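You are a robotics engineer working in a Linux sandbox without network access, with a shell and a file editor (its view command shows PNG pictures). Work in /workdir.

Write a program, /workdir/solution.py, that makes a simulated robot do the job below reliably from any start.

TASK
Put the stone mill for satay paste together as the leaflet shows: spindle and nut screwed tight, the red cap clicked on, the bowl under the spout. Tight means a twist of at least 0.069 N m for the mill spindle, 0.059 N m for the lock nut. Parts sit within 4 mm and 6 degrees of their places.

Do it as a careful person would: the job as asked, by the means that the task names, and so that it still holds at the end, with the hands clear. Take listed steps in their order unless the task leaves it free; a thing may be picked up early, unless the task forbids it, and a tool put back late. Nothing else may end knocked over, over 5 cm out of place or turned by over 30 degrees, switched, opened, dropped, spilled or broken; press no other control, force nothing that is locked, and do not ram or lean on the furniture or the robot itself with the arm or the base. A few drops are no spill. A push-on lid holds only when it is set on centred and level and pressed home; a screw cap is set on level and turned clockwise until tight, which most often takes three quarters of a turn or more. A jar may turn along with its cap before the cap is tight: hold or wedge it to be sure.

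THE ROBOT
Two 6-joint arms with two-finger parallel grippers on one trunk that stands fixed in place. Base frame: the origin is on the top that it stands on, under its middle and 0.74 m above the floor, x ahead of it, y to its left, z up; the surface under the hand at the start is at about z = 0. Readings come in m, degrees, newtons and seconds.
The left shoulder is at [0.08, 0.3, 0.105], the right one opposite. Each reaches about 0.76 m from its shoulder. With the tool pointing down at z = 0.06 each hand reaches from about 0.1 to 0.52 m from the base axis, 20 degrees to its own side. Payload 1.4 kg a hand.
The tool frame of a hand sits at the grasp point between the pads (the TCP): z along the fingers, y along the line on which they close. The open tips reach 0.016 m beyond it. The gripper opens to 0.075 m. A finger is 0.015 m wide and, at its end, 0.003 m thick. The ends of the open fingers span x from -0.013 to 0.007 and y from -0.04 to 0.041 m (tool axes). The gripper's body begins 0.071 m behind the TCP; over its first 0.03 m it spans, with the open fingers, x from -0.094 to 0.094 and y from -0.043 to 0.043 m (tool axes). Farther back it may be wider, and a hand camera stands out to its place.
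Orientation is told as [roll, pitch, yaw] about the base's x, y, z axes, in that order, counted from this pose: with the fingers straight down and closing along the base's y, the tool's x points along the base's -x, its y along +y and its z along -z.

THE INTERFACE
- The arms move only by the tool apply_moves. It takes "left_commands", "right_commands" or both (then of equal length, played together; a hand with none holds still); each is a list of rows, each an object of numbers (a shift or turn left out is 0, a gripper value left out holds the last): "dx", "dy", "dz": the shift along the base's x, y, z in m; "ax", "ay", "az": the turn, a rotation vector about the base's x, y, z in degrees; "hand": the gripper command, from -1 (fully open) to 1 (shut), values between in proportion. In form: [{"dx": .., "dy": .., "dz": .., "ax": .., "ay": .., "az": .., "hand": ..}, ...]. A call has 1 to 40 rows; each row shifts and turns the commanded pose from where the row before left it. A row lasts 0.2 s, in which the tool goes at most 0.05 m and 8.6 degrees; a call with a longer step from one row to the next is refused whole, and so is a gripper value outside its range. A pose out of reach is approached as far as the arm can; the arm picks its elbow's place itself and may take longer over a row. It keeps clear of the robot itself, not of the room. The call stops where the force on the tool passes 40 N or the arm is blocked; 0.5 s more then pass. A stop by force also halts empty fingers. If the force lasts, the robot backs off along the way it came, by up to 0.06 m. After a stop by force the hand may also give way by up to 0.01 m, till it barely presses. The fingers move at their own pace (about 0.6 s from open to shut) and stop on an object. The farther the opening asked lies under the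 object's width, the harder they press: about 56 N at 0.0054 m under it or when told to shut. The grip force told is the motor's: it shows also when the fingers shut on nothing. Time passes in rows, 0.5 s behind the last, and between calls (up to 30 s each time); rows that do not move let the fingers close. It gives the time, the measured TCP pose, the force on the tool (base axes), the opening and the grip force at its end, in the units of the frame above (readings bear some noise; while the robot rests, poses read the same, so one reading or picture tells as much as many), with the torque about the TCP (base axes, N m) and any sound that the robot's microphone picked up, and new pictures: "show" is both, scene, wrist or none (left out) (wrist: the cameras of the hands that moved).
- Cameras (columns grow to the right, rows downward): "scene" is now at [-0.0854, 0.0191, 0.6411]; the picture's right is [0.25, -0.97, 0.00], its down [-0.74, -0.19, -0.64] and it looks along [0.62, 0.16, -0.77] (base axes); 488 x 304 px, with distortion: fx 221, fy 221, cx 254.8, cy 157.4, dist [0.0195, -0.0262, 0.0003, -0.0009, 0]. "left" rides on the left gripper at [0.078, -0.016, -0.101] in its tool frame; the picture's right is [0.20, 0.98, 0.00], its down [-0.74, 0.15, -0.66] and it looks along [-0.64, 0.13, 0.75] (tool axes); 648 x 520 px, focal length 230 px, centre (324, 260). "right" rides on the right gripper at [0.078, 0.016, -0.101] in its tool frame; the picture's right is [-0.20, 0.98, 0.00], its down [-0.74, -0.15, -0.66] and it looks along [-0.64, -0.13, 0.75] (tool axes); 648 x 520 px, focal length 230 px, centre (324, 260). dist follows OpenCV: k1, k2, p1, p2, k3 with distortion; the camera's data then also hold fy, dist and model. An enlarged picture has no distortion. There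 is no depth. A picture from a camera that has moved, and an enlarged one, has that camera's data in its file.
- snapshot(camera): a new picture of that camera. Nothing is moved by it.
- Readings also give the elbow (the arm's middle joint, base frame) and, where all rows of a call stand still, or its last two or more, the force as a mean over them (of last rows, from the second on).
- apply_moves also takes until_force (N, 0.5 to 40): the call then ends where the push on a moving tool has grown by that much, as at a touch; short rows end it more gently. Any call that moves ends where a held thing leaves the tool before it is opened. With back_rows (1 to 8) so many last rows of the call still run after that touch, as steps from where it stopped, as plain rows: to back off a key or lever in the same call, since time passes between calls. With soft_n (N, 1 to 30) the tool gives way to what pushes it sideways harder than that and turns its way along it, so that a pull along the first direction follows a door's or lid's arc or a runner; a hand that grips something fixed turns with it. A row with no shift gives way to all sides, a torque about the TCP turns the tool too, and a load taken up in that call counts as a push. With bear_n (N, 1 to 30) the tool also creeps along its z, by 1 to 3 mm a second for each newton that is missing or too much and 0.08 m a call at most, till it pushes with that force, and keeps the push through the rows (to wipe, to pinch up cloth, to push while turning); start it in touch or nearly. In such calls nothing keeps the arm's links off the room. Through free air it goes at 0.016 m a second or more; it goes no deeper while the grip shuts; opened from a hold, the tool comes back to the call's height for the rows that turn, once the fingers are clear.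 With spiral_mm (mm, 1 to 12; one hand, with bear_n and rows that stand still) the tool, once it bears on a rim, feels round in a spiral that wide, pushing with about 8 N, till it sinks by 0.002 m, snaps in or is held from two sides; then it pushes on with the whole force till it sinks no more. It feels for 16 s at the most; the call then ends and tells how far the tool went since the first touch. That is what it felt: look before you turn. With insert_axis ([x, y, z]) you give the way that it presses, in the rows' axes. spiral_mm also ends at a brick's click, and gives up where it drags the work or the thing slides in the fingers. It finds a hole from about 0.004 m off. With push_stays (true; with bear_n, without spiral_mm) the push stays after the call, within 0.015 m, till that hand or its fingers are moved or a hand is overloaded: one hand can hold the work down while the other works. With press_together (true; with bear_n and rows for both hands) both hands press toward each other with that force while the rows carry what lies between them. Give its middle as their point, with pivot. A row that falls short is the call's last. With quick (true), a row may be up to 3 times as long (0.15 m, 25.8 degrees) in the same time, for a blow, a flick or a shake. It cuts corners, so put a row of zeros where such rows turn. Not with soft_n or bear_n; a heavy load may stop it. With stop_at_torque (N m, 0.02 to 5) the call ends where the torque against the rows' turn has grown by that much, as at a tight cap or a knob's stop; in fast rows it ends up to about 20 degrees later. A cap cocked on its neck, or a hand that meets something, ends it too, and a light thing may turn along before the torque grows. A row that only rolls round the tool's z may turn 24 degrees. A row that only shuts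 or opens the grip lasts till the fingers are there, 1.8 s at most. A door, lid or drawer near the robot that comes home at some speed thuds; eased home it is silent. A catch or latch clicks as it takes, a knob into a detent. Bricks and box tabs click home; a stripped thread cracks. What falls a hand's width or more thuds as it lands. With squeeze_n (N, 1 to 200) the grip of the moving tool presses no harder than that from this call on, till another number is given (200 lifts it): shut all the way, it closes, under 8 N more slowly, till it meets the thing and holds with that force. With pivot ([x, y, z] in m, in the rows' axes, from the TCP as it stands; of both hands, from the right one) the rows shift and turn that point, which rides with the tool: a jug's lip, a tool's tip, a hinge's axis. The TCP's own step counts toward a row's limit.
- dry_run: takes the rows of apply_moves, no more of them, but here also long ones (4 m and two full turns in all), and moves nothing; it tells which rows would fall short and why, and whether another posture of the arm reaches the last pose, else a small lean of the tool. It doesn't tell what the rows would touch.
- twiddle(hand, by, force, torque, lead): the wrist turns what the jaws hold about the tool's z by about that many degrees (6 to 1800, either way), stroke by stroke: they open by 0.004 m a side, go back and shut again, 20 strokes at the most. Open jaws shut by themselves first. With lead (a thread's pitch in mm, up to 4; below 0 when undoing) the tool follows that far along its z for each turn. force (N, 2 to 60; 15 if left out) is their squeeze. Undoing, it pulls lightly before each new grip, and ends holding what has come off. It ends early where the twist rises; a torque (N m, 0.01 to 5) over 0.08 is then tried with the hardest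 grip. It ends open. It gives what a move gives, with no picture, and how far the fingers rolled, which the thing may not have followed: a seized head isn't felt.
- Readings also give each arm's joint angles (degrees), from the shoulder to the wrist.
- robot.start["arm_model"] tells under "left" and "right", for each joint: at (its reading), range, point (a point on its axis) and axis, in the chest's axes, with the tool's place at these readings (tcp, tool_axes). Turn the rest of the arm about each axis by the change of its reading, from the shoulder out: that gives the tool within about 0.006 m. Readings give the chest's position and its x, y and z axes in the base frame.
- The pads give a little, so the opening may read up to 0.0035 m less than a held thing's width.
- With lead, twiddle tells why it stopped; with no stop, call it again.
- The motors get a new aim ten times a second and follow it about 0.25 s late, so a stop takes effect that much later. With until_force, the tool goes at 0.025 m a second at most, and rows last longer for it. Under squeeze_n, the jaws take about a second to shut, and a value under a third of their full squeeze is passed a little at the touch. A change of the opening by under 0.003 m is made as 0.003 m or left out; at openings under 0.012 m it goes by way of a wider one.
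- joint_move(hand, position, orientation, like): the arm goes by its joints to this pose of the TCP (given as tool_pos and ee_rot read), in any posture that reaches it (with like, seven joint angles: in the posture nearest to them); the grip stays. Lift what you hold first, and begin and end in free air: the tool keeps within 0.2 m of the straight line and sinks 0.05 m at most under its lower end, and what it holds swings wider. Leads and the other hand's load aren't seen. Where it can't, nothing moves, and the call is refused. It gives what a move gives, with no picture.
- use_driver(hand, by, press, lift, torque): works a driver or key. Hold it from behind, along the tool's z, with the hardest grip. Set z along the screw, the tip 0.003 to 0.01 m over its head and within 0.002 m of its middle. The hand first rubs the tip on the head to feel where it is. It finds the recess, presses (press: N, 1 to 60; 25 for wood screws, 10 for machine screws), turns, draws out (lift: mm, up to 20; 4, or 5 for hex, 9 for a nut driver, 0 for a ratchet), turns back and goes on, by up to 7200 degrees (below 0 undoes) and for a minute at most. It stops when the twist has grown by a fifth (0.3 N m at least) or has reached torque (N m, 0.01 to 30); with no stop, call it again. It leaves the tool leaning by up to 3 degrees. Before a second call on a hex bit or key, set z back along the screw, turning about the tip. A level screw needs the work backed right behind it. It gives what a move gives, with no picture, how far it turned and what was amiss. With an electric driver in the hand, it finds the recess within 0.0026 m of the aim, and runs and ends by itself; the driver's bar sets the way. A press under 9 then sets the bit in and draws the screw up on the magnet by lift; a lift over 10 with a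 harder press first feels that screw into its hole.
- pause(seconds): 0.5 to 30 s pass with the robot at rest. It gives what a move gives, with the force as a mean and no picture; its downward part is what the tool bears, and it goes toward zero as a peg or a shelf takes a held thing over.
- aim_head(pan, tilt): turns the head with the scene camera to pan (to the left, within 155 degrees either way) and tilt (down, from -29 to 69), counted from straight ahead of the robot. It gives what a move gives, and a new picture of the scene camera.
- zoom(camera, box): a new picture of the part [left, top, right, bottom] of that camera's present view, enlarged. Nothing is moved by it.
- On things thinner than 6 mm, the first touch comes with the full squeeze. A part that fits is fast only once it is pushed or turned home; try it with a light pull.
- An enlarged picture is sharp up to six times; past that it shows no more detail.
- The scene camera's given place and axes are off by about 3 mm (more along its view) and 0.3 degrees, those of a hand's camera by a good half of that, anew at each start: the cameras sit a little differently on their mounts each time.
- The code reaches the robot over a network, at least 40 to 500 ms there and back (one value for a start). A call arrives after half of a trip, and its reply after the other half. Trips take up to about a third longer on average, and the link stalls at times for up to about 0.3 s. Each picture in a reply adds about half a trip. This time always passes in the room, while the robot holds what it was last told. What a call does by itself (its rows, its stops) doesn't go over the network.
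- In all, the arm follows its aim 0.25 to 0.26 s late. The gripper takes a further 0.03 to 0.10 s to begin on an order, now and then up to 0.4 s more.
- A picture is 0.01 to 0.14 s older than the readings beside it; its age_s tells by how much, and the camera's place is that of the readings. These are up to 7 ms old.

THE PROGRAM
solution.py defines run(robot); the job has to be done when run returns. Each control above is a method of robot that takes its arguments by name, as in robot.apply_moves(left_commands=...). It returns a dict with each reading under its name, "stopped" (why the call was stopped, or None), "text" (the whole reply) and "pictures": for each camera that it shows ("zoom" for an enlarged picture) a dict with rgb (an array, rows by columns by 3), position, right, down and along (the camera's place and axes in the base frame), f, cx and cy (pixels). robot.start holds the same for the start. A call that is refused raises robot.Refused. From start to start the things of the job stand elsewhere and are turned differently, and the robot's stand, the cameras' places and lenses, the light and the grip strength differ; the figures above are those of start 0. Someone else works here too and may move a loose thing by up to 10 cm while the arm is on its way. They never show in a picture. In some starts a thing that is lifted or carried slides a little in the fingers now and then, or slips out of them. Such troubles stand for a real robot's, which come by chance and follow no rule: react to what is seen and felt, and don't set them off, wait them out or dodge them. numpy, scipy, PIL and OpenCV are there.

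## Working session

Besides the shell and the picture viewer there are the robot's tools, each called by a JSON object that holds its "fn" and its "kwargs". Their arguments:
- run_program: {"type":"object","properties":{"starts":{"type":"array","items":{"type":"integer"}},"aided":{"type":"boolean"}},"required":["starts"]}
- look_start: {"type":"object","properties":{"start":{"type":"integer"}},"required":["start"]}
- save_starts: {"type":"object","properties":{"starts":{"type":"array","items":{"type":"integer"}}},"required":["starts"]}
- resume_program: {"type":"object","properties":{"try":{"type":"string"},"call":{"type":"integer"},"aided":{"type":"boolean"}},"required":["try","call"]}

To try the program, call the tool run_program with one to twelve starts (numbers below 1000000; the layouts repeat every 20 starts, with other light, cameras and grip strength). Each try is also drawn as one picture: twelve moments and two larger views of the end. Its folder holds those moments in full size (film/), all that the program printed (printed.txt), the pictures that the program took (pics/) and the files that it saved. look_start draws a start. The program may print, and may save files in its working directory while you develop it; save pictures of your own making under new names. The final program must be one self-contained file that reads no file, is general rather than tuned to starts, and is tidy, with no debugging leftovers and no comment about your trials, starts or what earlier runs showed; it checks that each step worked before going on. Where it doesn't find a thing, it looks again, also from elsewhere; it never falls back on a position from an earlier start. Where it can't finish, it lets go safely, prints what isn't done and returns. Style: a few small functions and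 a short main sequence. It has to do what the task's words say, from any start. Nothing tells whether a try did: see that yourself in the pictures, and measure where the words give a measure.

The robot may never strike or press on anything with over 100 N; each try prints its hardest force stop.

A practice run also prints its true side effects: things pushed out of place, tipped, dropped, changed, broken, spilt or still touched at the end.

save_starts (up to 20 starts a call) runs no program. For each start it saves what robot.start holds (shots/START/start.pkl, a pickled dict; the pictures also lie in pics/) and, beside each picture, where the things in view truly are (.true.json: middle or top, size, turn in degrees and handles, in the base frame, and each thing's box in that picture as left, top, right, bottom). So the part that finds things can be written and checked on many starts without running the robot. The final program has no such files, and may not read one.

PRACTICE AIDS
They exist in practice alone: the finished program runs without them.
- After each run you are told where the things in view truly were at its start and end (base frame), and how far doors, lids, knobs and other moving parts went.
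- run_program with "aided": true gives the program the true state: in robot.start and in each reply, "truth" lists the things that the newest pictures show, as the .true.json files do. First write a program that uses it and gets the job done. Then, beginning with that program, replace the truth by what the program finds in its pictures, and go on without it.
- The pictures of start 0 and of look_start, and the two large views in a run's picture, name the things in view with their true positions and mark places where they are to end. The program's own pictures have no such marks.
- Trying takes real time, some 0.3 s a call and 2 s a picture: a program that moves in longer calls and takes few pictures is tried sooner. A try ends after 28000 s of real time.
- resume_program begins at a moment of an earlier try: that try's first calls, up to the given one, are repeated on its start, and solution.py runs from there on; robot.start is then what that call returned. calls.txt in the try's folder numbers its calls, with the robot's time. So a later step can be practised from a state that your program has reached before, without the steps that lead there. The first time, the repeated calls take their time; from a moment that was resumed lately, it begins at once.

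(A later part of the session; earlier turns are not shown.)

```bash
cd /workdir && ls && wc -l src/* && cat build.sh && cat src/1_geometry.py src/2_vision.py
```

```text
__pycache__
build.sh
data
dev
from.sh
lay.py
lg.sh
mont.py
ov.py
par.sh
pics
runs
shots
sm.sh
solution.py
src
start0
  158 src/1_geometry.py
  237 src/2_vision.py
  151 src/3_models.py
  150 src/4_arm.py
  112 src/5_shop.py
  403 src/6_skills.py
  267 src/7_find.py
   93 src/8_main.py
 1571 total
#!/bin/sh
cat src/[1-9]_*.py > solution.py
[ -n "$1" ] && cat dev/hooks.py "$1" >> solution.py
python3 -m py_compile solution.py && wc -l solution.py
"""Puts the stone mill together as its leaflet shows.

Things are found by laying the edges of their models on the pictures. A Kalman filter keeps their
poses together with the errors of the arms and cameras, so that each look also calibrates the arm.
Lengths are in metres and angles in radians, but models and spreads are in millimetres and degrees.
"""
from collections import namedtuple
from itertools import accumulate, repeat
from operator import itemgetter

import cv2
import numpy as np
from scipy.spatial.transform import Rotation

MM, DEG = 0.001, np.pi / 180
UNITS = np.repeat([MM, DEG], 3)
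first = itemgetter(0)


class Trouble(Exception):
    """A step did not go as planned."""


# ---------------------------------------------------------------- poses

def unit(v):
    return v / (np.linalg.norm(v, axis=-1, keepdims=True) + 1e-12)


def about(axis, angles):
    """Rotation matrices about the x, y or z axis."""
    angles = np.asarray(angles, float)
    return Rotation.from_rotvec(angles.reshape(-1, 1) * np.eye(3)[axis]).as_matrix().reshape(*angles.shape, 3, 3)


def pose(place=(0, 0, 0), turn=np.eye(3)):
    """4 x 4 poses from places and rotation matrices."""
    T = np.tile(np.eye(4), (*np.broadcast_shapes(np.shape(place)[:-1], turn.shape[:-2]), 1, 1))
    T[..., :3, :3], T[..., :3, 3] = turn, place
    return T


def inv(T):
    return np.linalg.inv(T)


def raised(T, height):
    return pose(np.multiply.outer(height, (0, 0, 1))) @ T


def put(T, points):
    """Points, as rows, carried by one pose or by each of several."""
    turned = np.asarray(points) @ np.swapaxes(T[..., :3, :3], -1, -2)
    return turned + (T[..., :3, 3] if np.ndim(points) == 1 else T[..., None, :3, 3])


def gap(A, B):
    """The shift and turn, in A's axes, that lead from pose A to pose B."""
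    T = inv(A) @ B
    return np.r_[T[:3, 3], Rotation.from_matrix(T[:3, :3]).as_rotvec()]


def moved(T, step):
    return T @ pose(step[..., :3], Rotation.from_rotvec(step[..., 3:]).as_matrix())


def adjoint(T):
    """The matrix that carries a small shift and turn from T's frame to the frame that T is given in."""
    R = T[:3, :3]
    return np.block([[R, np.cross(T[:3, 3], R.T).T], [0 * R, R]])


# ---------------------------------------------------------------- shapes

Shape = namedtuple("Shape", "points tangents left right triangles blocks")


def loft(rings, step, blocks=()):
    """The surface through a stack of closed outlines: points on its edges, with the faces on both sides."""
    a, d = rings[:-1] * MM, rings[1:] * MM
    b, c = np.roll(a, -1, 1), np.roll(d, -1, 1)
    faces = unit(np.cross(d - b, c - a))
    edges = np.concatenate([np.stack(e, -2).reshape(-1, 4, 3) for e in
                            ((a[1:], b[1:], faces[:-1], faces[1:]), (a, d, np.roll(faces, 1, 1), faces))])
    edges = edges[(edges[:, 2] * edges[:, 3]).sum(1) < 0.99999]
    count = np.ceil(np.linalg.norm(edges[:, 1] - edges[:, 0], axis=1) / (step * MM)).astype(int)
    share = np.concatenate([(np.arange(n) + 0.5) / n for n in count])[:, None]
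    start, end, left, right = np.repeat(edges, count, 0).transpose(1, 0, 2)
    coarse = rings[:, ::max(1, rings.shape[1] // 24)] * MM
    a, d = coarse[:-1], coarse[1:]
    b, c = np.roll(a, -1, 1), np.roll(d, -1, 1)
    triangles = np.concatenate([np.stack(t, -2).reshape(-1, 3, 3) for t in ((a, c, b), (a, d, c))])
    return Shape(start + share * (end - start), unit(end - start), left, right, triangles, np.reshape(blocks, (-1, 7)) * MM)


def lathe(profile, x=0.0, step=2.0, sides=48):
    """A turned solid from (radius, height) pairs, listed from the top outward and down."""
    angle = np.arange(sides) * 2 * np.pi / sides
    rings = np.array([np.c_[x + r * np.cos(angle), r * np.sin(angle), z + 0 * angle] for r, z in profile])
    walls = [(max(r, s), low, high) for (r, high), (s, low) in zip(profile, profile[1:]) if high > low + 1.3]
    return loft(rings, step, [(x - r, -r, low, x + r, r, high, r) for r, low, high in walls])


def slab(x0, x1, y0, y1, z0, z1, corner=0.0, step=4.0):
    """A box with rounded upright edges."""
    arc = np.linspace(0, np.pi / 2, 6 if corner else 1) + np.c_[0:4] * np.pi / 2
    centres = np.array([(x1, y1), (x0, y1), (x0, y0), (x1, y0)]) + corner * np.array([(-1, -1), (1, -1), (1, 1), (-1, 1)])
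    outline = (centres[:, None] + corner * np.stack([np.cos(arc), np.sin(arc)], -1)).reshape(-1, 2)
    middle = 0 * outline + outline.mean(0)
    rings = np.array([np.c_[o, np.full(len(o), z)] for o, z in ((middle, z1), (outline, z1), (outline, z0), (middle, z0))])
    return loft(rings, step, (x0, y0, z0, x1, y1, z1, corner))


def hole(radius, z, x=0.0):
    return lathe([(radius, z - 0.4), (radius, z), (radius + 0.4, z)], x, sides=24)


def join(*shapes):
    return Shape(*map(np.concatenate, zip(*shapes)))


def hidden(points, eye, triangles):
    """Which points lie behind one of the triangles, seen from the eye."""
    corners = triangles - eye
    corners = corners[np.linalg.det(corners) < -1e-13]
    rays = points - eye
    rays = rays - 1.2 * MM * unit(rays)
    u, v, w = inv(corners).astype("f4").transpose(2, 0, 1) @ rays.T.astype("f4")
    return ((u > 0) & (v > 0) & (w > 0) & (u + v + w > 1)).any(0)


def contour(shape, eye, screens=()):
    """Indices of the edge points that show from the eye: outlines and sharp creases."""
    rays = eye - shape.points
    left, right = (rays * shape.left).sum(1) > 0, (rays * shape.right).sum(1) > 0
    sharp = (shape.left * shape.right).sum(1) < 0.6
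    index = np.flatnonzero((left != right) | (left & sharp))
    return index[~hidden(shape.points[index], eye, np.concatenate([shape.triangles, *screens]))]


def skin(shape, eye, screens=(), count=30):
    """Points spread over the side of a shape that shows from the eye."""
    area = (-np.linalg.det(shape.triangles - eye)).clip(0).cumsum()
    points = shape.triangles[np.searchsorted(area, (np.arange(count) + 0.5) / count * area[-1])].mean(1)
    return points[~hidden(points, eye, np.concatenate([shape.triangles, *screens]))]


def distances(points, blocks):
    """How far each point lies outside each block (below 0: inside), with the blocks as the first axis."""
    result = []
    for block in blocks:
        x, y, z = np.moveaxis(np.abs(points - (block[:3] + block[3:6]) / 2) - (block[3:6] - block[:3]) / 2, -1, 0)
        x, y = x + block[6], y + block[6]
        side = np.hypot(x.clip(0), y.clip(0)) + np.maximum(x, y).clip(None, 0) - block[6]
        result.append(np.hypot(side.clip(0), z.clip(0)) + np.maximum(side, z).clip(None, 0))
    return np.array(result)


# ---------------------------------------------------------------- edges in pictures

TINT = np.array([[1 / 3, 1, 0], [1 / 3, -1, -1], [1 / 3, 0, 1]], "f4")


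class View:
    """A picture without distortion, with its camera and its colour gradients."""

    def __init__(self, picture, camera):
        self.rgb, self.camera, self.f = picture["rgb"], camera, picture["f"]
        self.centre = np.array([picture["cx"], picture["cy"]]) - 0.5
        self.size, self.open = np.array(self.rgb.shape[1::-1]), np.ones(self.rgb.shape[:2], "u1")
        self.logs = cv2.GaussianBlur(np.log(self.rgb.astype("f4") + 15), (0, 0), 1.1)
        self.slopes = [cv2.Sobel(self.logs, -1, *d, scale=1 / 8) for d in ((1, 0), (0, 1))]
        self.noise = max(0.006, 2.5 * float(np.median(np.linalg.norm(self.slopes[0], axis=2))))

    def pixels(self, T, points):
        local = put(inv(self.camera.pose()) @ T, points)
        return local[..., :2] / np.maximum(local[..., 2:], 1e-3) * self.f + self.centre

    def shows(self, pixels, margin=3):
        return ((pixels > margin) & (pixels < self.size - margin)).all(-1)

    def eye(self, T):
        return put(inv(T), self.camera.pose()[:3, 3])

    def ray(self, pixel):
        return self.camera.pose()[:3, :3] @ unit(np.r_[pixel - self.centre, self.f])

    def tints(self, T, points):
        """The brightness, redness and blueness at those of the points that the picture shows."""
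        pixels = self.pixels(T, points)
        u, v = pixels[self.shows(pixels)].round().astype(int).T
        return self.logs[v, u] @ TINT

    def wipe(self, shape, T, screens=()):
        """Leave the edges that a shape accounts for out of all further searches."""
        index = self.outline(shape, T, screens)
        for way in np.arange(-5, 5.1, 0.5) * MM if len(index) else ():
            pixels, normals, _ = self.trace(shape._replace(points=shape.points + way * shape.tangents), T, index)
            offset, clear = self.edges_near(pixels, normals, 2)
            for pixel in (pixels + offset[:, None] * normals)[clear > 0.3].round().astype(int).tolist():
                cv2.circle(self.open, pixel, 2, 0, -1)

    def outline(self, shape, T, screens=()):
        """Indices of the edge points that the picture shows of a shape at pose T."""
        index = contour(shape, self.eye(T), [put(inv(T), s) for s in screens])
        pixels = self.pixels(T, shape.points[index])
        u, v = pixels.round().clip(0, self.size - 1).astype(int).T
        return index[self.shows(pixels) & (self.open[v, u] > 0)]

    def trace(self, shape, T, index):
        """Pixels and normals of these edge points, and how a shift and turn of the shape moves them."""
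        points = shape.points[index]
        pixels = self.pixels(T, points)
        normals = unit(self.pixels(T, points + 1e-4 * shape.tangents[index]) - pixels)[:, ::-1] * (1, -1)
        pull = np.stack([((self.pixels(T, points + 1e-5 * e) - pixels) * normals).sum(1) for e in np.eye(3)], 1) * 1e5
        return pixels, normals, np.c_[pull, np.cross(points, pull)]

    def edges_near(self, pixels, normals, reach):
        """For each pixel, the offset of the likeliest edge along its normal, and how clear that edge is."""
        offsets = np.arange(-int(reach) - 1, int(reach) + 2)
        line = (pixels[:, None] + offsets[:, None] * normals[:, None]).astype("f4")
        gx, gy = (cv2.remap(s, line, None, cv2.INTER_LINEAR) for s in self.slopes)
        nx, ny = normals.T[..., None, None]
        steep = (np.linalg.norm(gx * nx + gy * ny, axis=-1) - 0.7 * np.linalg.norm(gx * ny - gy * nx, axis=-1)).clip(0)
        before, here, after = steep[:, :-2], steep[:, 1:-1], steep[:, 2:]
        clear = (here >= before) * (here > after) * here ** 2 / (here ** 2 + self.noise ** 2)
        best = np.argmax(clear * here ** 0.3 * np.exp(-(offsets[1:-1] / reach) ** 2), 1)
        before, here, after, clear = (a[np.arange(len(best)), best] for a in (before, here, after, clear))
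        return offsets[best + 1] + np.clip((after - before) / (4 * here - 2 * before - 2 * after + 1e-9), -0.5, 0.5), clear

    def edge_maps(self, slack):
        """For eight directions, how clearly an edge of that direction lies within slack pixels."""
        gx, gy = self.slopes
        xx, xy, yy = (gx * gx).sum(2), (gx * gy).sum(2), (gy * gy).sum(2)
        maps = []
        for c, s in about(2, np.arange(8) * np.pi / 8)[:, :2, 0].astype("f4"):
            along = np.abs(c * c * xx + 2 * c * s * xy + s * s * yy)
            steep = (np.sqrt(along) - 1.5 * np.sqrt(np.abs(xx + yy - along))).clip(0) ** 2
            clear = cv2.dilate(self.open * steep / (steep + self.noise ** 2), np.ones((2 * slack + 1,) * 2))
            maps.append(cv2.blur(clear, (slack + 1 | 1,) * 2))
        return np.array(maps)


Fit = namedtuple("Fit", "pose score information count")


def fit(view, shape, T, prior, doubt, screens=(), reaches=(8, 6, 4, 3, 2)):
    """Move a shape from pose T till its edges lie on the picture's, held to the prior pose by its covariance."""
    stiffness = inv(doubt)
    for turn, reach in enumerate(reaches):
        if turn % 2 == 0:
            index = view.outline(shape, T, screens)
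        if len(index) < 8:
            return Fit(prior, 0.0, 0 * doubt, 0)
        pixels, normals, slope = view.trace(shape, T, index)
        offset, clear = view.edges_near(pixels, normals, reach)
        step = np.zeros(6)
        for width in (1.0, 0.5, 0.3, 0.3):
            weight = clear / (1 + ((offset - slope @ step) / max(width * reach, 0.7)) ** 2) ** 2
            weighted = slope.T * weight * min(1, 60 / len(index)) / max(1, reach / 3) ** 2
            step = np.linalg.solve(weighted @ slope + stiffness, weighted @ offset + stiffness @ gap(T, prior))
        T = moved(T, step)
    return Fit(T, np.mean(clear * np.exp(-((offset - slope @ step) / 1.5) ** 2)), weighted @ slope, len(index))


def directions(normals):
    return np.round(np.arctan2(normals[..., 1], normals[..., 0]) * 8 / np.pi).astype(int) % 8


def guesses(view, shape, T, doubt, index, reach, count=5):
    """The poses, among those that the doubt allows, at which the shape meets most edges."""
    index, slack = index[::1 + len(index) // 150], 2 + reach // 25
    steps = np.r_[[np.zeros(6)], np.random.default_rng(0).multivariate_normal(np.zeros(6), doubt, 300)]
    poses = moved(T, steps[np.argsort(((steps @ inv(doubt)) * steps).sum(1))])
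    pixels = view.pixels(poses, shape.points[index])
    shifts = pixels.mean(1) - pixels[0].mean(0)
    pixels -= shifts[:, None]
    margin = 2 * reach + 1
    maps = np.pad(view.edge_maps(slack), ((0, 0), (margin, margin), (margin, margin)), constant_values=0.1)
    camera = view.camera.pose()
    scale = put(inv(camera) @ T, shape.points[index])[:, 2].mean() / view.f
    found, tried = [], np.zeros(len(poses), bool)
    for _ in range(25):
        k = np.argmin(tried)
        tried |= np.linalg.norm(pixels - pixels[k], axis=2).mean(1) < slack
        origins = (pixels[k].round().astype(int) + margin - reach).clip(0, view.size + margin - 1)
        votes = sum(maps[d, v:v + margin, u:u + margin] for d, (u, v) in zip(directions(view.trace(shape, poses[k], index)[1]), origins))
        for v, u in np.argwhere((votes == cv2.dilate(votes, np.ones((9, 9)))) & (votes > 0.7 * votes.max())):
            found.append((votes[v, u], camera[:3, :2] @ ((u - reach, v - reach) - shifts[k]) * scale, k))
        if tried.all():
            break
    return [pose(shift) @ poses[k] for _, shift, k in sorted(found, key=lambda f: -f[0])[:count]]


def mosaic(whole, tiles):
    """One sharp picture from enlarged parts of a picture, each brought to its exposure."""
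    f = tiles[0]["f"]
    boxes = np.array([(np.outer((0, 1), tile["rgb"].shape[1::-1]) - (tile["cx"], tile["cy"])) * f / tile["f"] for tile in tiles])
    centre, size = -boxes[:, 0].min(0), np.ptp(boxes, axis=(0, 1)).astype(int)

    def spread(picture):
        scale = f / picture["f"]
        warp = np.c_[scale * np.eye(2), centre - scale * np.array((picture["cx"], picture["cy"])) + (scale - 1) / 2]
        return cv2.warpAffine(picture["rgb"].astype("f4"), warp, size, borderValue=[np.nan] * 3)

    rgb = np.nan_to_num(spread(whole))
    for tile in map(spread, tiles):
        inside = np.isfinite(tile[..., 0])
        rgb[inside] = tile[inside] * rgb[inside].mean(0) / tile[inside].mean(0)
    return {"rgb": rgb.clip(0, 255).astype("u1"), "f": f, "cx": centre[0], "cy": centre[1]}


def camera_pose(picture):
    axes = np.column_stack([picture[k] for k in ("right", "down", "along")])
    return pose(picture["position"], Rotation.from_matrix(axes).as_matrix())


# ---------------------------------------------------------------- what is known, and how well

class Body:
    """Something with a pose on its parent, and perhaps a shape."""

    def __init__(self, name="", shape=None):
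        self.name, self.shape, self.parent, self.local, self.placed = name, shape, None, np.eye(4), False

    def pose(self):
        return self.parent.pose() @ self.local if self.parent else self.local

    def forget(self):
        self.parent, self.local, self.placed = None, self.pose(), False

    def screws(self):
        """How its six unknowns move it, in the room's frame."""
        return adjoint(self.pose())

    def nudge(self, step):
        self.local = moved(self.local, step)


class Belief:
    """A Kalman filter over a tree of bodies, with six unknowns for each."""

    def __init__(self):
        self.cells, self.doubt = {}, np.zeros((0, 0))

    def fix(self, body, parent, T, spread, frame=None):
        """Forget what is known of a body, and put it on a parent at pose T."""
        if body not in self.cells:
            self.cells[body] = slice(len(self.doubt), len(self.doubt) + 6)
            self.doubt = np.pad(self.doubt, (0, 6))
        body.parent, body.local, body.placed = parent, inv(parent.pose()) @ T if parent else T, True
        self.doubt[self.cells[body]] = self.doubt[:, self.cells[body]] = 0
        self.loosen(body, spread, frame)
        return body

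    def loosen(self, body, spread, frame=None):
        """Allow that a body has moved by the spread, along and about the axes of the frame or its own."""
        root = (np.eye(6) if frame is None else adjoint(inv(body.pose()) @ frame)) * spread * UNITS
        self.doubt[self.cells[body], self.cells[body]] += root @ root.T

    def between(self, body, other):
        """How the unknowns move a body against another, in its own frame."""
        slope, into = np.zeros((6, len(self.doubt))), adjoint(inv(body.pose()))
        for link, sign in ((body, 1), (other, -1)):
            while link:
                slope[:, self.cells[link]] += sign * into @ link.screws()
                link = link.parent
        return slope

    def measure(self, view, body, screens=(), least=0.45):
        """Look for a body where it is thought to be. Learn from it if it is there; return how well it fits."""
        T, slope = body.pose(), self.between(body, view.camera)
        index = view.outline(body.shape, T, screens)
        if len(index) < 12:
            return 0.0
        depth = np.r_[view.eye(T), 0, 0, 0] * 0.1 * MM / np.ptp(body.shape.points[index], axis=0).max()
        doubt = slope @ self.doubt @ slope.T + np.diag((0.1 * UNITS) ** 2) + np.outer(depth, depth)
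        pull = view.trace(body.shape, T, index)[2]
        reach = int(4 + 4 * np.sqrt(np.percentile(((pull @ doubt) * pull).sum(1), 80)))
        starts = [T] + (guesses(view, body.shape, T, doubt, index, min(reach, 120)) if reach > 7 else [])
        reaches = np.geomspace(np.clip(reach / 3, 5, 12), 2, 7)
        fits = [fit(view, body.shape, start, T, doubt, screens, reaches) for start in starts]
        surprises = [gap(T, f.pose) @ np.linalg.solve(doubt, gap(T, f.pose)) for f in fits]
        best, surprise = max(zip(fits, surprises), key=lambda pair: pair[0].score - 0.004 * pair[1])
        score = best.score - 0.004 * max(0, surprise - 20)
        if score >= least:
            gain = self.doubt @ slope.T @ inv(doubt)
            self.doubt -= gain @ (doubt - inv(inv(doubt) + best.information)) @ gain.T
            self.doubt = (self.doubt + self.doubt.T) / 2
            steps = gain @ gap(T, best.pose)
            for other, cells in self.cells.items():
                other.nudge(steps[cells])
        return score
```

```bash
cd /workdir && cat src/3_models.py src/4_arm.py
```

```text
# ---------------------------------------------------------------- the kit and the robot

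def ring(inner, outer, height, edge):
    return lathe([(inner, height / 2), (inner, height), (outer - edge, height), (outer, height - edge), (outer, edge),
                  (outer - edge, 0), (inner, 0), (inner, height / 2)])


# The mill's origin is the top middle of the lower stone, the board's the middle of its underside; x runs along the spout.
MILL = join(lathe([(0, 0), (46.9, 0), (46.9, -19.7), (72.9, -19.7), (72.9, -8.9), (83, -8.9), (83, -24), (0, -24)], step=12),
            hole(3.9, 0.01), slab(-49, 49, -49, 49, -76, -24, step=8), slab(-90, 180, -85, 85, -89.6, -76, 10.6, step=8),
            *[slab(83, 108.8, y, y + 7.3, -26.6, -8.9, step=7) for y in (-15.1, 7.8)],
            *[slab(89.7, 130.8, y, y + 9.6, -76, -71.8, step=8) for y in (-29.2, 19.6)])
BOARD = join(slab(-410, 410, -170, 170, 0, 9, step=12), slab(-385.5, -195.5, 82, 118, 9, 27, step=6),
             *[slab(x - 6, x + 6, -120, -80, 9, 16, step=8) for x in (-200, -135)],
             *[slab(x - 4, x + 4, -132, -88, 9, 16, step=8) for x in (235, 302)])
HOLES = join(hole(5.1, 33, 38), hole(6.5, 33, -37))
BOARD_TOP, MILL_TOP, PITCH = 9 * MM, 99 * MM, 1.25 * MM


class Seat:
    """A place on a host that takes a part. Counted outward from it: where the way in begins, how far a part must get, and where it stops."""

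    def __init__(self, host, place, entry, home, stop=-20, way=(0, 0, 1), turn=np.eye(3), gate=None):
        self.host, self.place, self.entry, self.home, self.stop = host, np.multiply(place, MM), entry * MM, home * MM, stop * MM
        self.way, self.turn, self.stages = unit(np.array(way)), turn, [gate, self] if gate else [self]

    def pose(self, spin=0.0, out=0.0):
        """A part's pose in the seat, or some way out of it."""
        return self.host.pose() @ pose(self.place + out * self.way, self.turn @ about(2, spin))

    def hover(self, spin=0.0, height=0.025):
        """A part's pose above the way in."""
        return raised(self.stages[0].pose(spin, self.stages[0].entry), height)

    def way_in(self, count):
        return np.linspace(self.hover(0, 0), self.pose(), count)

    def miss(self, poses):
        """How far poses of a part lie from the way in."""
        return np.linalg.norm(poses[..., None, :3, 3] - self.way_in(50)[:, :3, 3], axis=-1).min(-1) + (poses[..., 2, 2] < 0.95)

    def outward(self):
        return self.host.pose()[:3, :3] @ self.way

    def out(self, part):
        return (part.pose() - self.pose())[:3, 3] @ self.outward()

    def spin(self, part):
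        return np.arctan2(*(inv(self.pose()) @ part.pose())[1::-1, 0])


# Colours as they compare with the board's: the logarithms of brightness, red over green and blue over green.
TINTS = {"spindle": (-0.25, -0.06, 0.05), "brass ring": (-0.4, 0.09, -0.6), "upper stone": (-0.2, -0.13, 0.18), "crank arm": (-0.4, 0.13, 0.1),
         "drive peg": (-0.3, 0.08, -0.22), "white washer": (0.35, -0.14, 0.2), "lock nut": (0, -0.15, 0.2), "crank grip": (-0.3, 0.1, -0.23),
         "red cap": (-0.4, 0.52, 0.12), "feed hopper": (-0.8, 0.5, -0.2), "bowl": (-0.2, -0.15, 0.33)}


class Part(Body):
    """A part to be fitted, with the point and width to grip it by. Its origin is the middle of its underside, its z its axis."""

    def __init__(self, name, shape, hold, width, seat, squeeze=40, keyed=False, screwed=False):
        super().__init__(name, shape)
        self.hold, self.width, self.seat, self.squeeze = np.multiply(hold, MM), width * MM, seat, squeeze
        self.height, self.keyed, self.screwed = shape.points[:, 2].max(), keyed, screwed
        self.fast, self.tried = False, []

    def fitted(self):
        return self.parent is self.seat.host


def kit(mill):
    """The parts, in the leaflet's order."""
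    spindle = Part("spindle", lathe([(0, 92), (3.1, 92), (3.6, 91.3), (3.6, 76), (5.2, 76), (6, 75.2), (6, 10.5), (5.5, 10), (3.7, 10),
                                     (3.7, 1), (3, 0), (0, 0)], step=3), (0, 0, 40), 12, Seat(mill, (0, 0, -10), 10, 11.5), screwed=True)
    brass = Part("brass ring", ring(6.5, 13, 5, 0.7), (0, 0, 5.2), 26, Seat(spindle, (0, 0, 10), 82, 8))
    stone = Part("upper stone", join(lathe([(0, 49), (25.8, 49), (25.8, 33), (47, 33), (47, 0), (0, 0)], step=7), hole(6.6, 49), HOLES),
                 (0, 0, 42), 51.6, Seat(spindle, (0, 0, 10.5), 81.5, 4), 200, True)
    crank = Part("crank arm", join(slab(-16, 106, -14, 14, 0, 12, 10), hole(6.5, 12), hole(4.4, 12, 38),
                                   lathe([(0, 69), (3, 69), (4, 68), (4, 12)], 90, 3, 24)), (90, 0, 40), 8, Seat(spindle, (0, 0, 59.5), 32.5, 7), 40, True)
    peg = Part("drive peg", lathe([(0, 53), (6.9, 53), (7.9, 51.9), (7.9, 40), (3.9, 40), (3.9, 1.9), (2.6, 0), (0, 0)]),
               (0, 0, 46), 16, Seat(stone, (38, 0, 21), 12, 4, gate=Seat(crank, (38, 0, -1), 13, 6, 2)))
    washer = Part("white washer", ring(6.5, 12.5, 4, 0.5), (0, 0, 5.2), 25, Seat(spindle, (0, 0, 71.5), 20.5, 8))
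    nut = Part("lock nut", lathe([(4.2, 7), (4.2, 14), (12.9, 14), (13.5, 13.4), (13.5, 5.6), (12.9, 5), (8.5, 5), (8.5, 0.5), (8, 0), (4.2, 0), (4.2, 7)]),
               (0, 0, 9), 27, Seat(spindle, (0, 0, 76), 16, 11.5), 20, screwed=True)
    grip = Part("crank grip", lathe([(4.35, 24), (4.35, 48), (9.4, 48), (10.4, 47), (12.1, 26.4), (12.1, 21.6), (10.4, 1), (9.4, 0), (4.35, 0), (4.35, 24)]),
                (0, 0, 24), 24, Seat(crank, (90, 0, 12), 57, 6))
    cap = Part("red cap", lathe([(0, 14), (6, 13.4), (9, 11.5), (9, 0.4), (8.6, 0), (4, 0), (4, 8), (0, 8)]), (0, 0, 7), 18, Seat(crank, (90, 0, 61), 8, 6))
    hopper = Part("feed hopper", lathe([(4, 30), (17.8, 60), (18.8, 52), (8.3, 31.8), (8.3, 12), (5.7, 12), (5.7, 1.8), (4.7, 0), (3.5, 0), (3.5, 20)]),
                  (0, 0, 54), 37, Seat(stone, (-37, 0, 21), 12, 4), 15)
    bowl = Part("bowl", lathe([(0, 7), (20, 10), (25.5, 32), (28, 32), (25.8, 15.5), (24.3, 11.9), (18.6, 5), (18.6, 0), (0, 0)], step=4),
                (0, 0, 27), 56, Seat(mill, (122, 0, -76), 24, 2, 0.5, (1, 0, 0.12)), 15)
    return [spindle, brass, stone, crank, peg, washer, nut, grip, cap, hopper, bowl]


DOWN = np.diag([-1.0, 1.0, -1.0])
SHOULDER, UPPER_ARM, FOREARM, WRIST_LINK = np.array([0.02, 0, 0.1049]), 0.264, 0.2523, 0.074
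LIMITS = np.array([[-140, -28, 30, -11.8, -88, -118], [140, 165, 160, 164, 88, 118]]) * DEG
# In the tool's frame: where the wrist's axes meet, and the point of the pads that pinches.
WRIST, PINCH = np.array([-44, 0, -166.3]) * MM, np.array([4, 0, 12.3]) * MM
WIDEST = 75 * MM
# Cuts through a finger from its tip up: z, x of its back, y of its inner and outer face. Its front is at x = 7.
FINGER = np.array([(16.2, -3.3, 0, 2.7), (7.8, -11.9, 0, 4.3), (-10.9, -28.8, 0.85, 7.5), (-52.7, -66.2, 3.45, 25.1), (-58, -66, 4, 25.5)])
CARRIAGE, LIMB = slab(-80, -25, -55, 55, -100, -51), slab(-30, 270, -30, 30, -32, 32, step=30)
# Balls that cover the gripper's body and the left hand's camera: x, y, z, radius.
BALLS = np.array([(x, y, -78, 24) for x in (-70, -42, -14) for y in (-38, 0, 38)] + [(-44, 0, z, 34) for z in (-115, -145, -175)]
                 + [(86, -17, -110, 21), (55, -12, -135, 14), (20, -6, -150, 14)]) * MM


def fingers(opening, margin=0.0):
    half, front = opening / MM / 2, 7 + margin
    rings = np.array([[(front, half + near, z), (front, half + far, z), (back, half + far, z), (back, half + near, z)]
                      for z, back, near, far in FINGER + margin * np.array([1, -1, 0, 1])])
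    rings = np.r_[[0 * rings[0] + rings[0].mean(0)], rings, [0 * rings[-1] + rings[-1].mean(0)]]
    return join(loft(rings, 3), loft(rings[:, ::-1] * (1, -1, 1), 3))


def finger_balls(opening):
    balls = []
    for z in (14.7, 10, 4, -3, -11, -21, -33, -47):
        back, near, far = (np.interp(-z, -FINGER[:, 0], column) for column in FINGER.T[1:])
        radius = (far - near) / 2
        balls += [(x, side * (opening / MM / 2 + near + radius), z, radius) for x in np.linspace(back + radius, 7 - radius, 4) for side in (1, -1)]
    return np.array(balls) * MM


def aim(heading, lean):
    """The tool's orientation with level jaws, the fingers leaning from straight down toward the heading."""
    return about(2, heading) @ about(1, -np.asarray(lean)) @ DOWN


def joints(T):
    """Joint angles for tool poses over the arm's foot: swing, upper arm, elbow, wrist pitch, wrist yaw, roll."""
    x, y, z = np.moveaxis(put(T, WRIST), -1, 0)
    R = about(2, -np.arctan2(y, x)) @ T[..., :3, :3]
    pitch = np.arctan2(R[..., 0, 2], -R[..., 2, 2])
    R = about(1, pitch) @ R
    out, up = np.hypot(x, y) - SHOULDER[0] - WRIST_LINK * np.sin(pitch), z - SHOULDER[2] + WRIST_LINK * np.cos(pitch)
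    elbow = np.arccos(np.clip((UPPER_ARM ** 2 + FOREARM ** 2 - out ** 2 - up ** 2) / (2 * UPPER_ARM * FOREARM), -1, 1))
    lift = np.arctan2(up, out) + np.arctan2(FOREARM * np.sin(elbow), UPPER_ARM - FOREARM * np.cos(elbow))
    return np.stack([np.arctan2(y, x), lift, elbow, pitch - lift - elbow + np.pi, np.arcsin(R[..., 1, 2].clip(-1, 1)),
                     np.arctan2(R[..., 0, 1], -R[..., 0, 0])], -1)


def links(q):
    """The frames of the six joints, and the tool's pose, over the arm's foot."""
    q = np.moveaxis(q, -1, 0)
    steps = [pose(turn=about(2, q[0])), pose(SHOULDER, about(1, -q[1])), pose((UPPER_ARM, 0, 0), about(1, np.pi - q[2])),
             pose((FOREARM, 0, 0), about(1, -q[3])), pose((0, 0, -WRIST_LINK), about(0, q[4])), pose(turn=DOWN @ about(2, q[5])), pose(-WRIST)]
    return list(accumulate(steps, np.matmul))


# ---------------------------------------------------------------- an arm

def rows_through(poses, shift, turn):
    """Command rows that lead through poses, each with at most this shift and turn."""
    rows = []
    for A, B in zip(poses, poses[1:]):
        step = (gap(A, B).reshape(2, 3) @ A[:3, :3].T) / [[1], [DEG]]
        count = int(max(np.linalg.norm(step, axis=1) / (shift, turn))) + 1
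        rows += [dict(zip(("dx", "dy", "dz", "ax", "ay", "az"), (step.ravel() / count).tolist()))] * count
    return rows


class Arm(Body):
    """One arm with its hand and camera. Its own unknowns are the offsets of its joints."""

    def __init__(self, shop, name):
        super().__init__(name)
        self.shop, self.offsets, self.q, self.held, self.heard, self.pinching = shop, np.zeros(6), None, None, "", False
        start, belief = shop.robot.start, shop.belief
        self.foot = pose((*start["arm_model"][name]["point"][0][:2], 0))
        self.side = np.sign(self.foot[1, 3])
        self.rest = pose((0.40, self.side * 0.33, 0.40), aim(self.side * 5 * DEG, 75 * DEG))
        belief.fix(self, belief.fix(Body(), None, self.foot, (5, 5, 3, 0.2, 0.2, 0.4)), self.foot, [2] * 6)
        self.hand = belief.fix(Body("fingers"), self, self.pose(), (1.5, 1.5, 1.5, 0.5, 0.5, 1))
        self.read(start)
        self.tare()
        self.camera = belief.fix(Body(name), self.hand, camera_pose(start["pictures"][name]), (1.8, 1.8, 1.8, 0.2, 0.2, 0.2))

    def screws(self):
        frames = self.parent.pose() @ links(self.q + self.offsets)[:6]
        axes = frames[range(6), :3, (2, 1, 1, 1, 0, 2)]
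        return np.c_[np.cross(frames[:, :3, 3], axes), axes].T * (1, -1, -1, -1, 1, 1) * DEG / UNITS

    def nudge(self, step):
        self.offsets += step * DEG / UNITS
        self.local = links(self.q + self.offsets)[-1]

    def read(self, reply):
        turn = Rotation.from_euler("xyz", reply[self.name + "_ee_rot"], degrees=True).as_matrix()
        q = joints(inv(self.foot) @ pose(reply[self.name + "_tool_pos"], turn @ DOWN))
        way = 0 if self.q is None else min(1, np.linalg.norm(q - self.q))
        self.q, self.opening = q, reply[self.name + "_opening"]
        self.nudge(np.zeros(6))
        self.shop.belief.loosen(self.hand, np.repeat([1, 0.25], 3) * (0.2 + 1.1 * np.sqrt(way)))
        self.hand.shape = fingers(self.opening)

    def solve(self, T):
        """The joint readings at which the hand is at these poses."""
        return joints(inv(self.parent.pose()) @ T @ inv(self.hand.local)) - self.offsets

    def balls(self, q, opening, load=None):
        """Centres and radii of balls that cover the arm, and what it holds, at these joint readings."""
        frames = [self.parent.pose() @ frame for frame in links(q + self.offsets)]
        hand = np.r_[finger_balls(opening), BALLS * (1, self.side, 1, 1)]
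        if load:
            points = put(load.local, load.shape.points[::1 + len(load.shape.points) // 60])
            hand = np.r_[hand, np.c_[points, np.full(len(points), 2 * MM)]]
        forearm = np.linspace((0, 0, 0), (FOREARM, 0, 0), 5)
        centres = np.concatenate([put(frames[-1] @ self.hand.local, hand[:, :3]), put(frames[2], forearm)], -2)
        return centres, np.r_[hand[:, 3], [0.05] * 5]

    def strain(self, q):
        """A cost for postures near the joints' limits or with a twisted wrist; infinite beyond the limits."""
        slack = np.minimum(q - LIMITS[0], LIMITS[1] - q) / DEG
        cost = ((1 - slack / 14).clip(0) ** 2).sum(-1) + 0.15 * (q[..., 4:] ** 2).sum(-1)
        return np.where(slack.min(-1) > 2.5, cost, np.inf)

    def bend(self, T):
        """The pose that pinches at the same point, leant and turned no more than the arm needs to reach it."""
        lean, turn = np.mgrid[-45:46:5, -30:31:5].reshape(2, -1) * DEG
        poses = pose(put(T, PINCH), about(2, turn) @ T[:3, :3] @ about(1, lean)) @ pose(-PINCH)
        return poses[np.argmin(self.strain(self.solve(poses)).clip(1.2, 99) + 0.3 * np.hypot(lean, 2 * turn))]

    def command(self, rows, **options):
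        reply = self.shop.robot.apply_moves(**{self.name + "_commands": rows}, **options)
        self.read(reply)
        self.heard += reply.get("heard") or ""
        return reply

    def follow(self, path, pace=0.03, **options):
        """Move through a path of joint readings, by at most the pace in each row."""
        poses = links(np.vstack([self.q, path]))[-1]
        rows = rows_through(poses, pace, 8)
        self.sent = pose(self.sent[:3, 3] + poses[-1, :3, 3] - poses[0, :3, 3], poses[-1, :3, :3] @ poses[0, :3, :3].T @ self.sent[:3, :3])
        for start in range(0, len(rows), 40):
            reply = self.command(rows[start:start + 40], **options)
            if reply["stopped"]:
                self.tare()
                break
        return reply

    def allows(self, T):
        """Whether the robot's own check lets the hand come down to a pose."""
        poses = links(np.vstack([np.linspace(self.q, self.solve(raised(T, 0.04)), 12), self.solve(raised(T, -3 * MM))]))[-1]
        return "short" not in self.shop.robot.dry_run(**{self.name + "_commands": rows_through(poses, 1, 90)})["text"]

    def tare(self):
        """Take the hand to be free of pressure as it stands."""
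        self.sent = links(self.q)[-1]

    def pressure(self):
        """How far the command has run ahead of the hand."""
        return (self.sent - links(self.q)[-1])[:3, 3]

    def relax(self):
        self.follow(2 * self.q - joints(self.sent))

    def settle(self, T, within=0.7 * MM, pace=0.012):
        """Go straight to a pose, and correct what the soft joints leave."""
        for gain in (1, 0.8, 0.7, 0.6, 0.6, 0.6, 0.5):
            if self.follow([self.q + gain * (self.solve(T) - self.q)] * 3, pace)["stopped"]:
                raise Trouble("the arm met something")
            miss = gap(self.hand.pose(), T)
            if np.linalg.norm(miss[:3]) < within and np.linalg.norm(miss[3:]) < within * 1.2 * DEG / MM:
                break
        if np.linalg.norm(miss[:3]) > within + 5 * MM:
            raise Trouble("the arm does not get there")

    def travel(self, T):
        """Go to a far pose by the joints, in a bow that keeps clear of everything."""
        goal, share = self.solve(T), np.linspace(0, 1, 21)[1:, None]
        if (np.abs(goal - goal.clip(*LIMITS)) > 2 * DEG).any():
            raise Trouble("the place is out of reach")
        bows = np.r_[[np.zeros(6)], self.shop.random.normal((0, 14, -4, 0, 0, 0), (12, 14, 16, 14, 10, 8), (70, 6)) * DEG]
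        paths = self.q + (goal - self.q) * (3 - 2 * share) * share ** 2 + bows[:, None] * np.sin(np.pi * share).clip(0) ** 1.2
        paths = paths.clip(np.min([LIMITS[0] + 3 * DEG, goal, self.q], 0), np.max([LIMITS[1] - 3 * DEG, goal, self.q], 0))
        gaps = self.shop.clearances(self, *self.balls(paths, self.opening, self.held))
        cost = ((1 - gaps / 0.035).clip(0) ** 3).sum((0, 2)) + 50 * (gaps.min(0) < 0).sum(1) + np.linalg.norm(bows, axis=1)
        cost += 0.3 * self.strain(paths).clip(0, 3).sum(1) + (paths[..., 2] - 140 * DEG).clip(0).sum(1) * 3
        if self.follow(paths[np.argmin(cost)], 0.04)["stopped"]:
            raise Trouble("the arm was stopped on its way")

    def open(self, opening):
        self.pinching = False
        self.command([{"hand": float(np.clip(1 - 2 * opening / WIDEST, -1, 1))}])

    def shut(self, squeeze):
        self.tare()
        self.heard, self.pinching = "", True
        self.command([{"hand": 1.0}], squeeze_n=squeeze)

    def lift_off(self, height):
        """Let go, and lift the fingers straight up."""
        if self.pinching:
            self.relax()
            self.open(self.opening + 0.0135)
        self.held = None
        self.follow([self.solve(self.bend(T)) for T in raised(self.hand.pose(), np.linspace(0, height, 6)[1:])], 0.012)
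```

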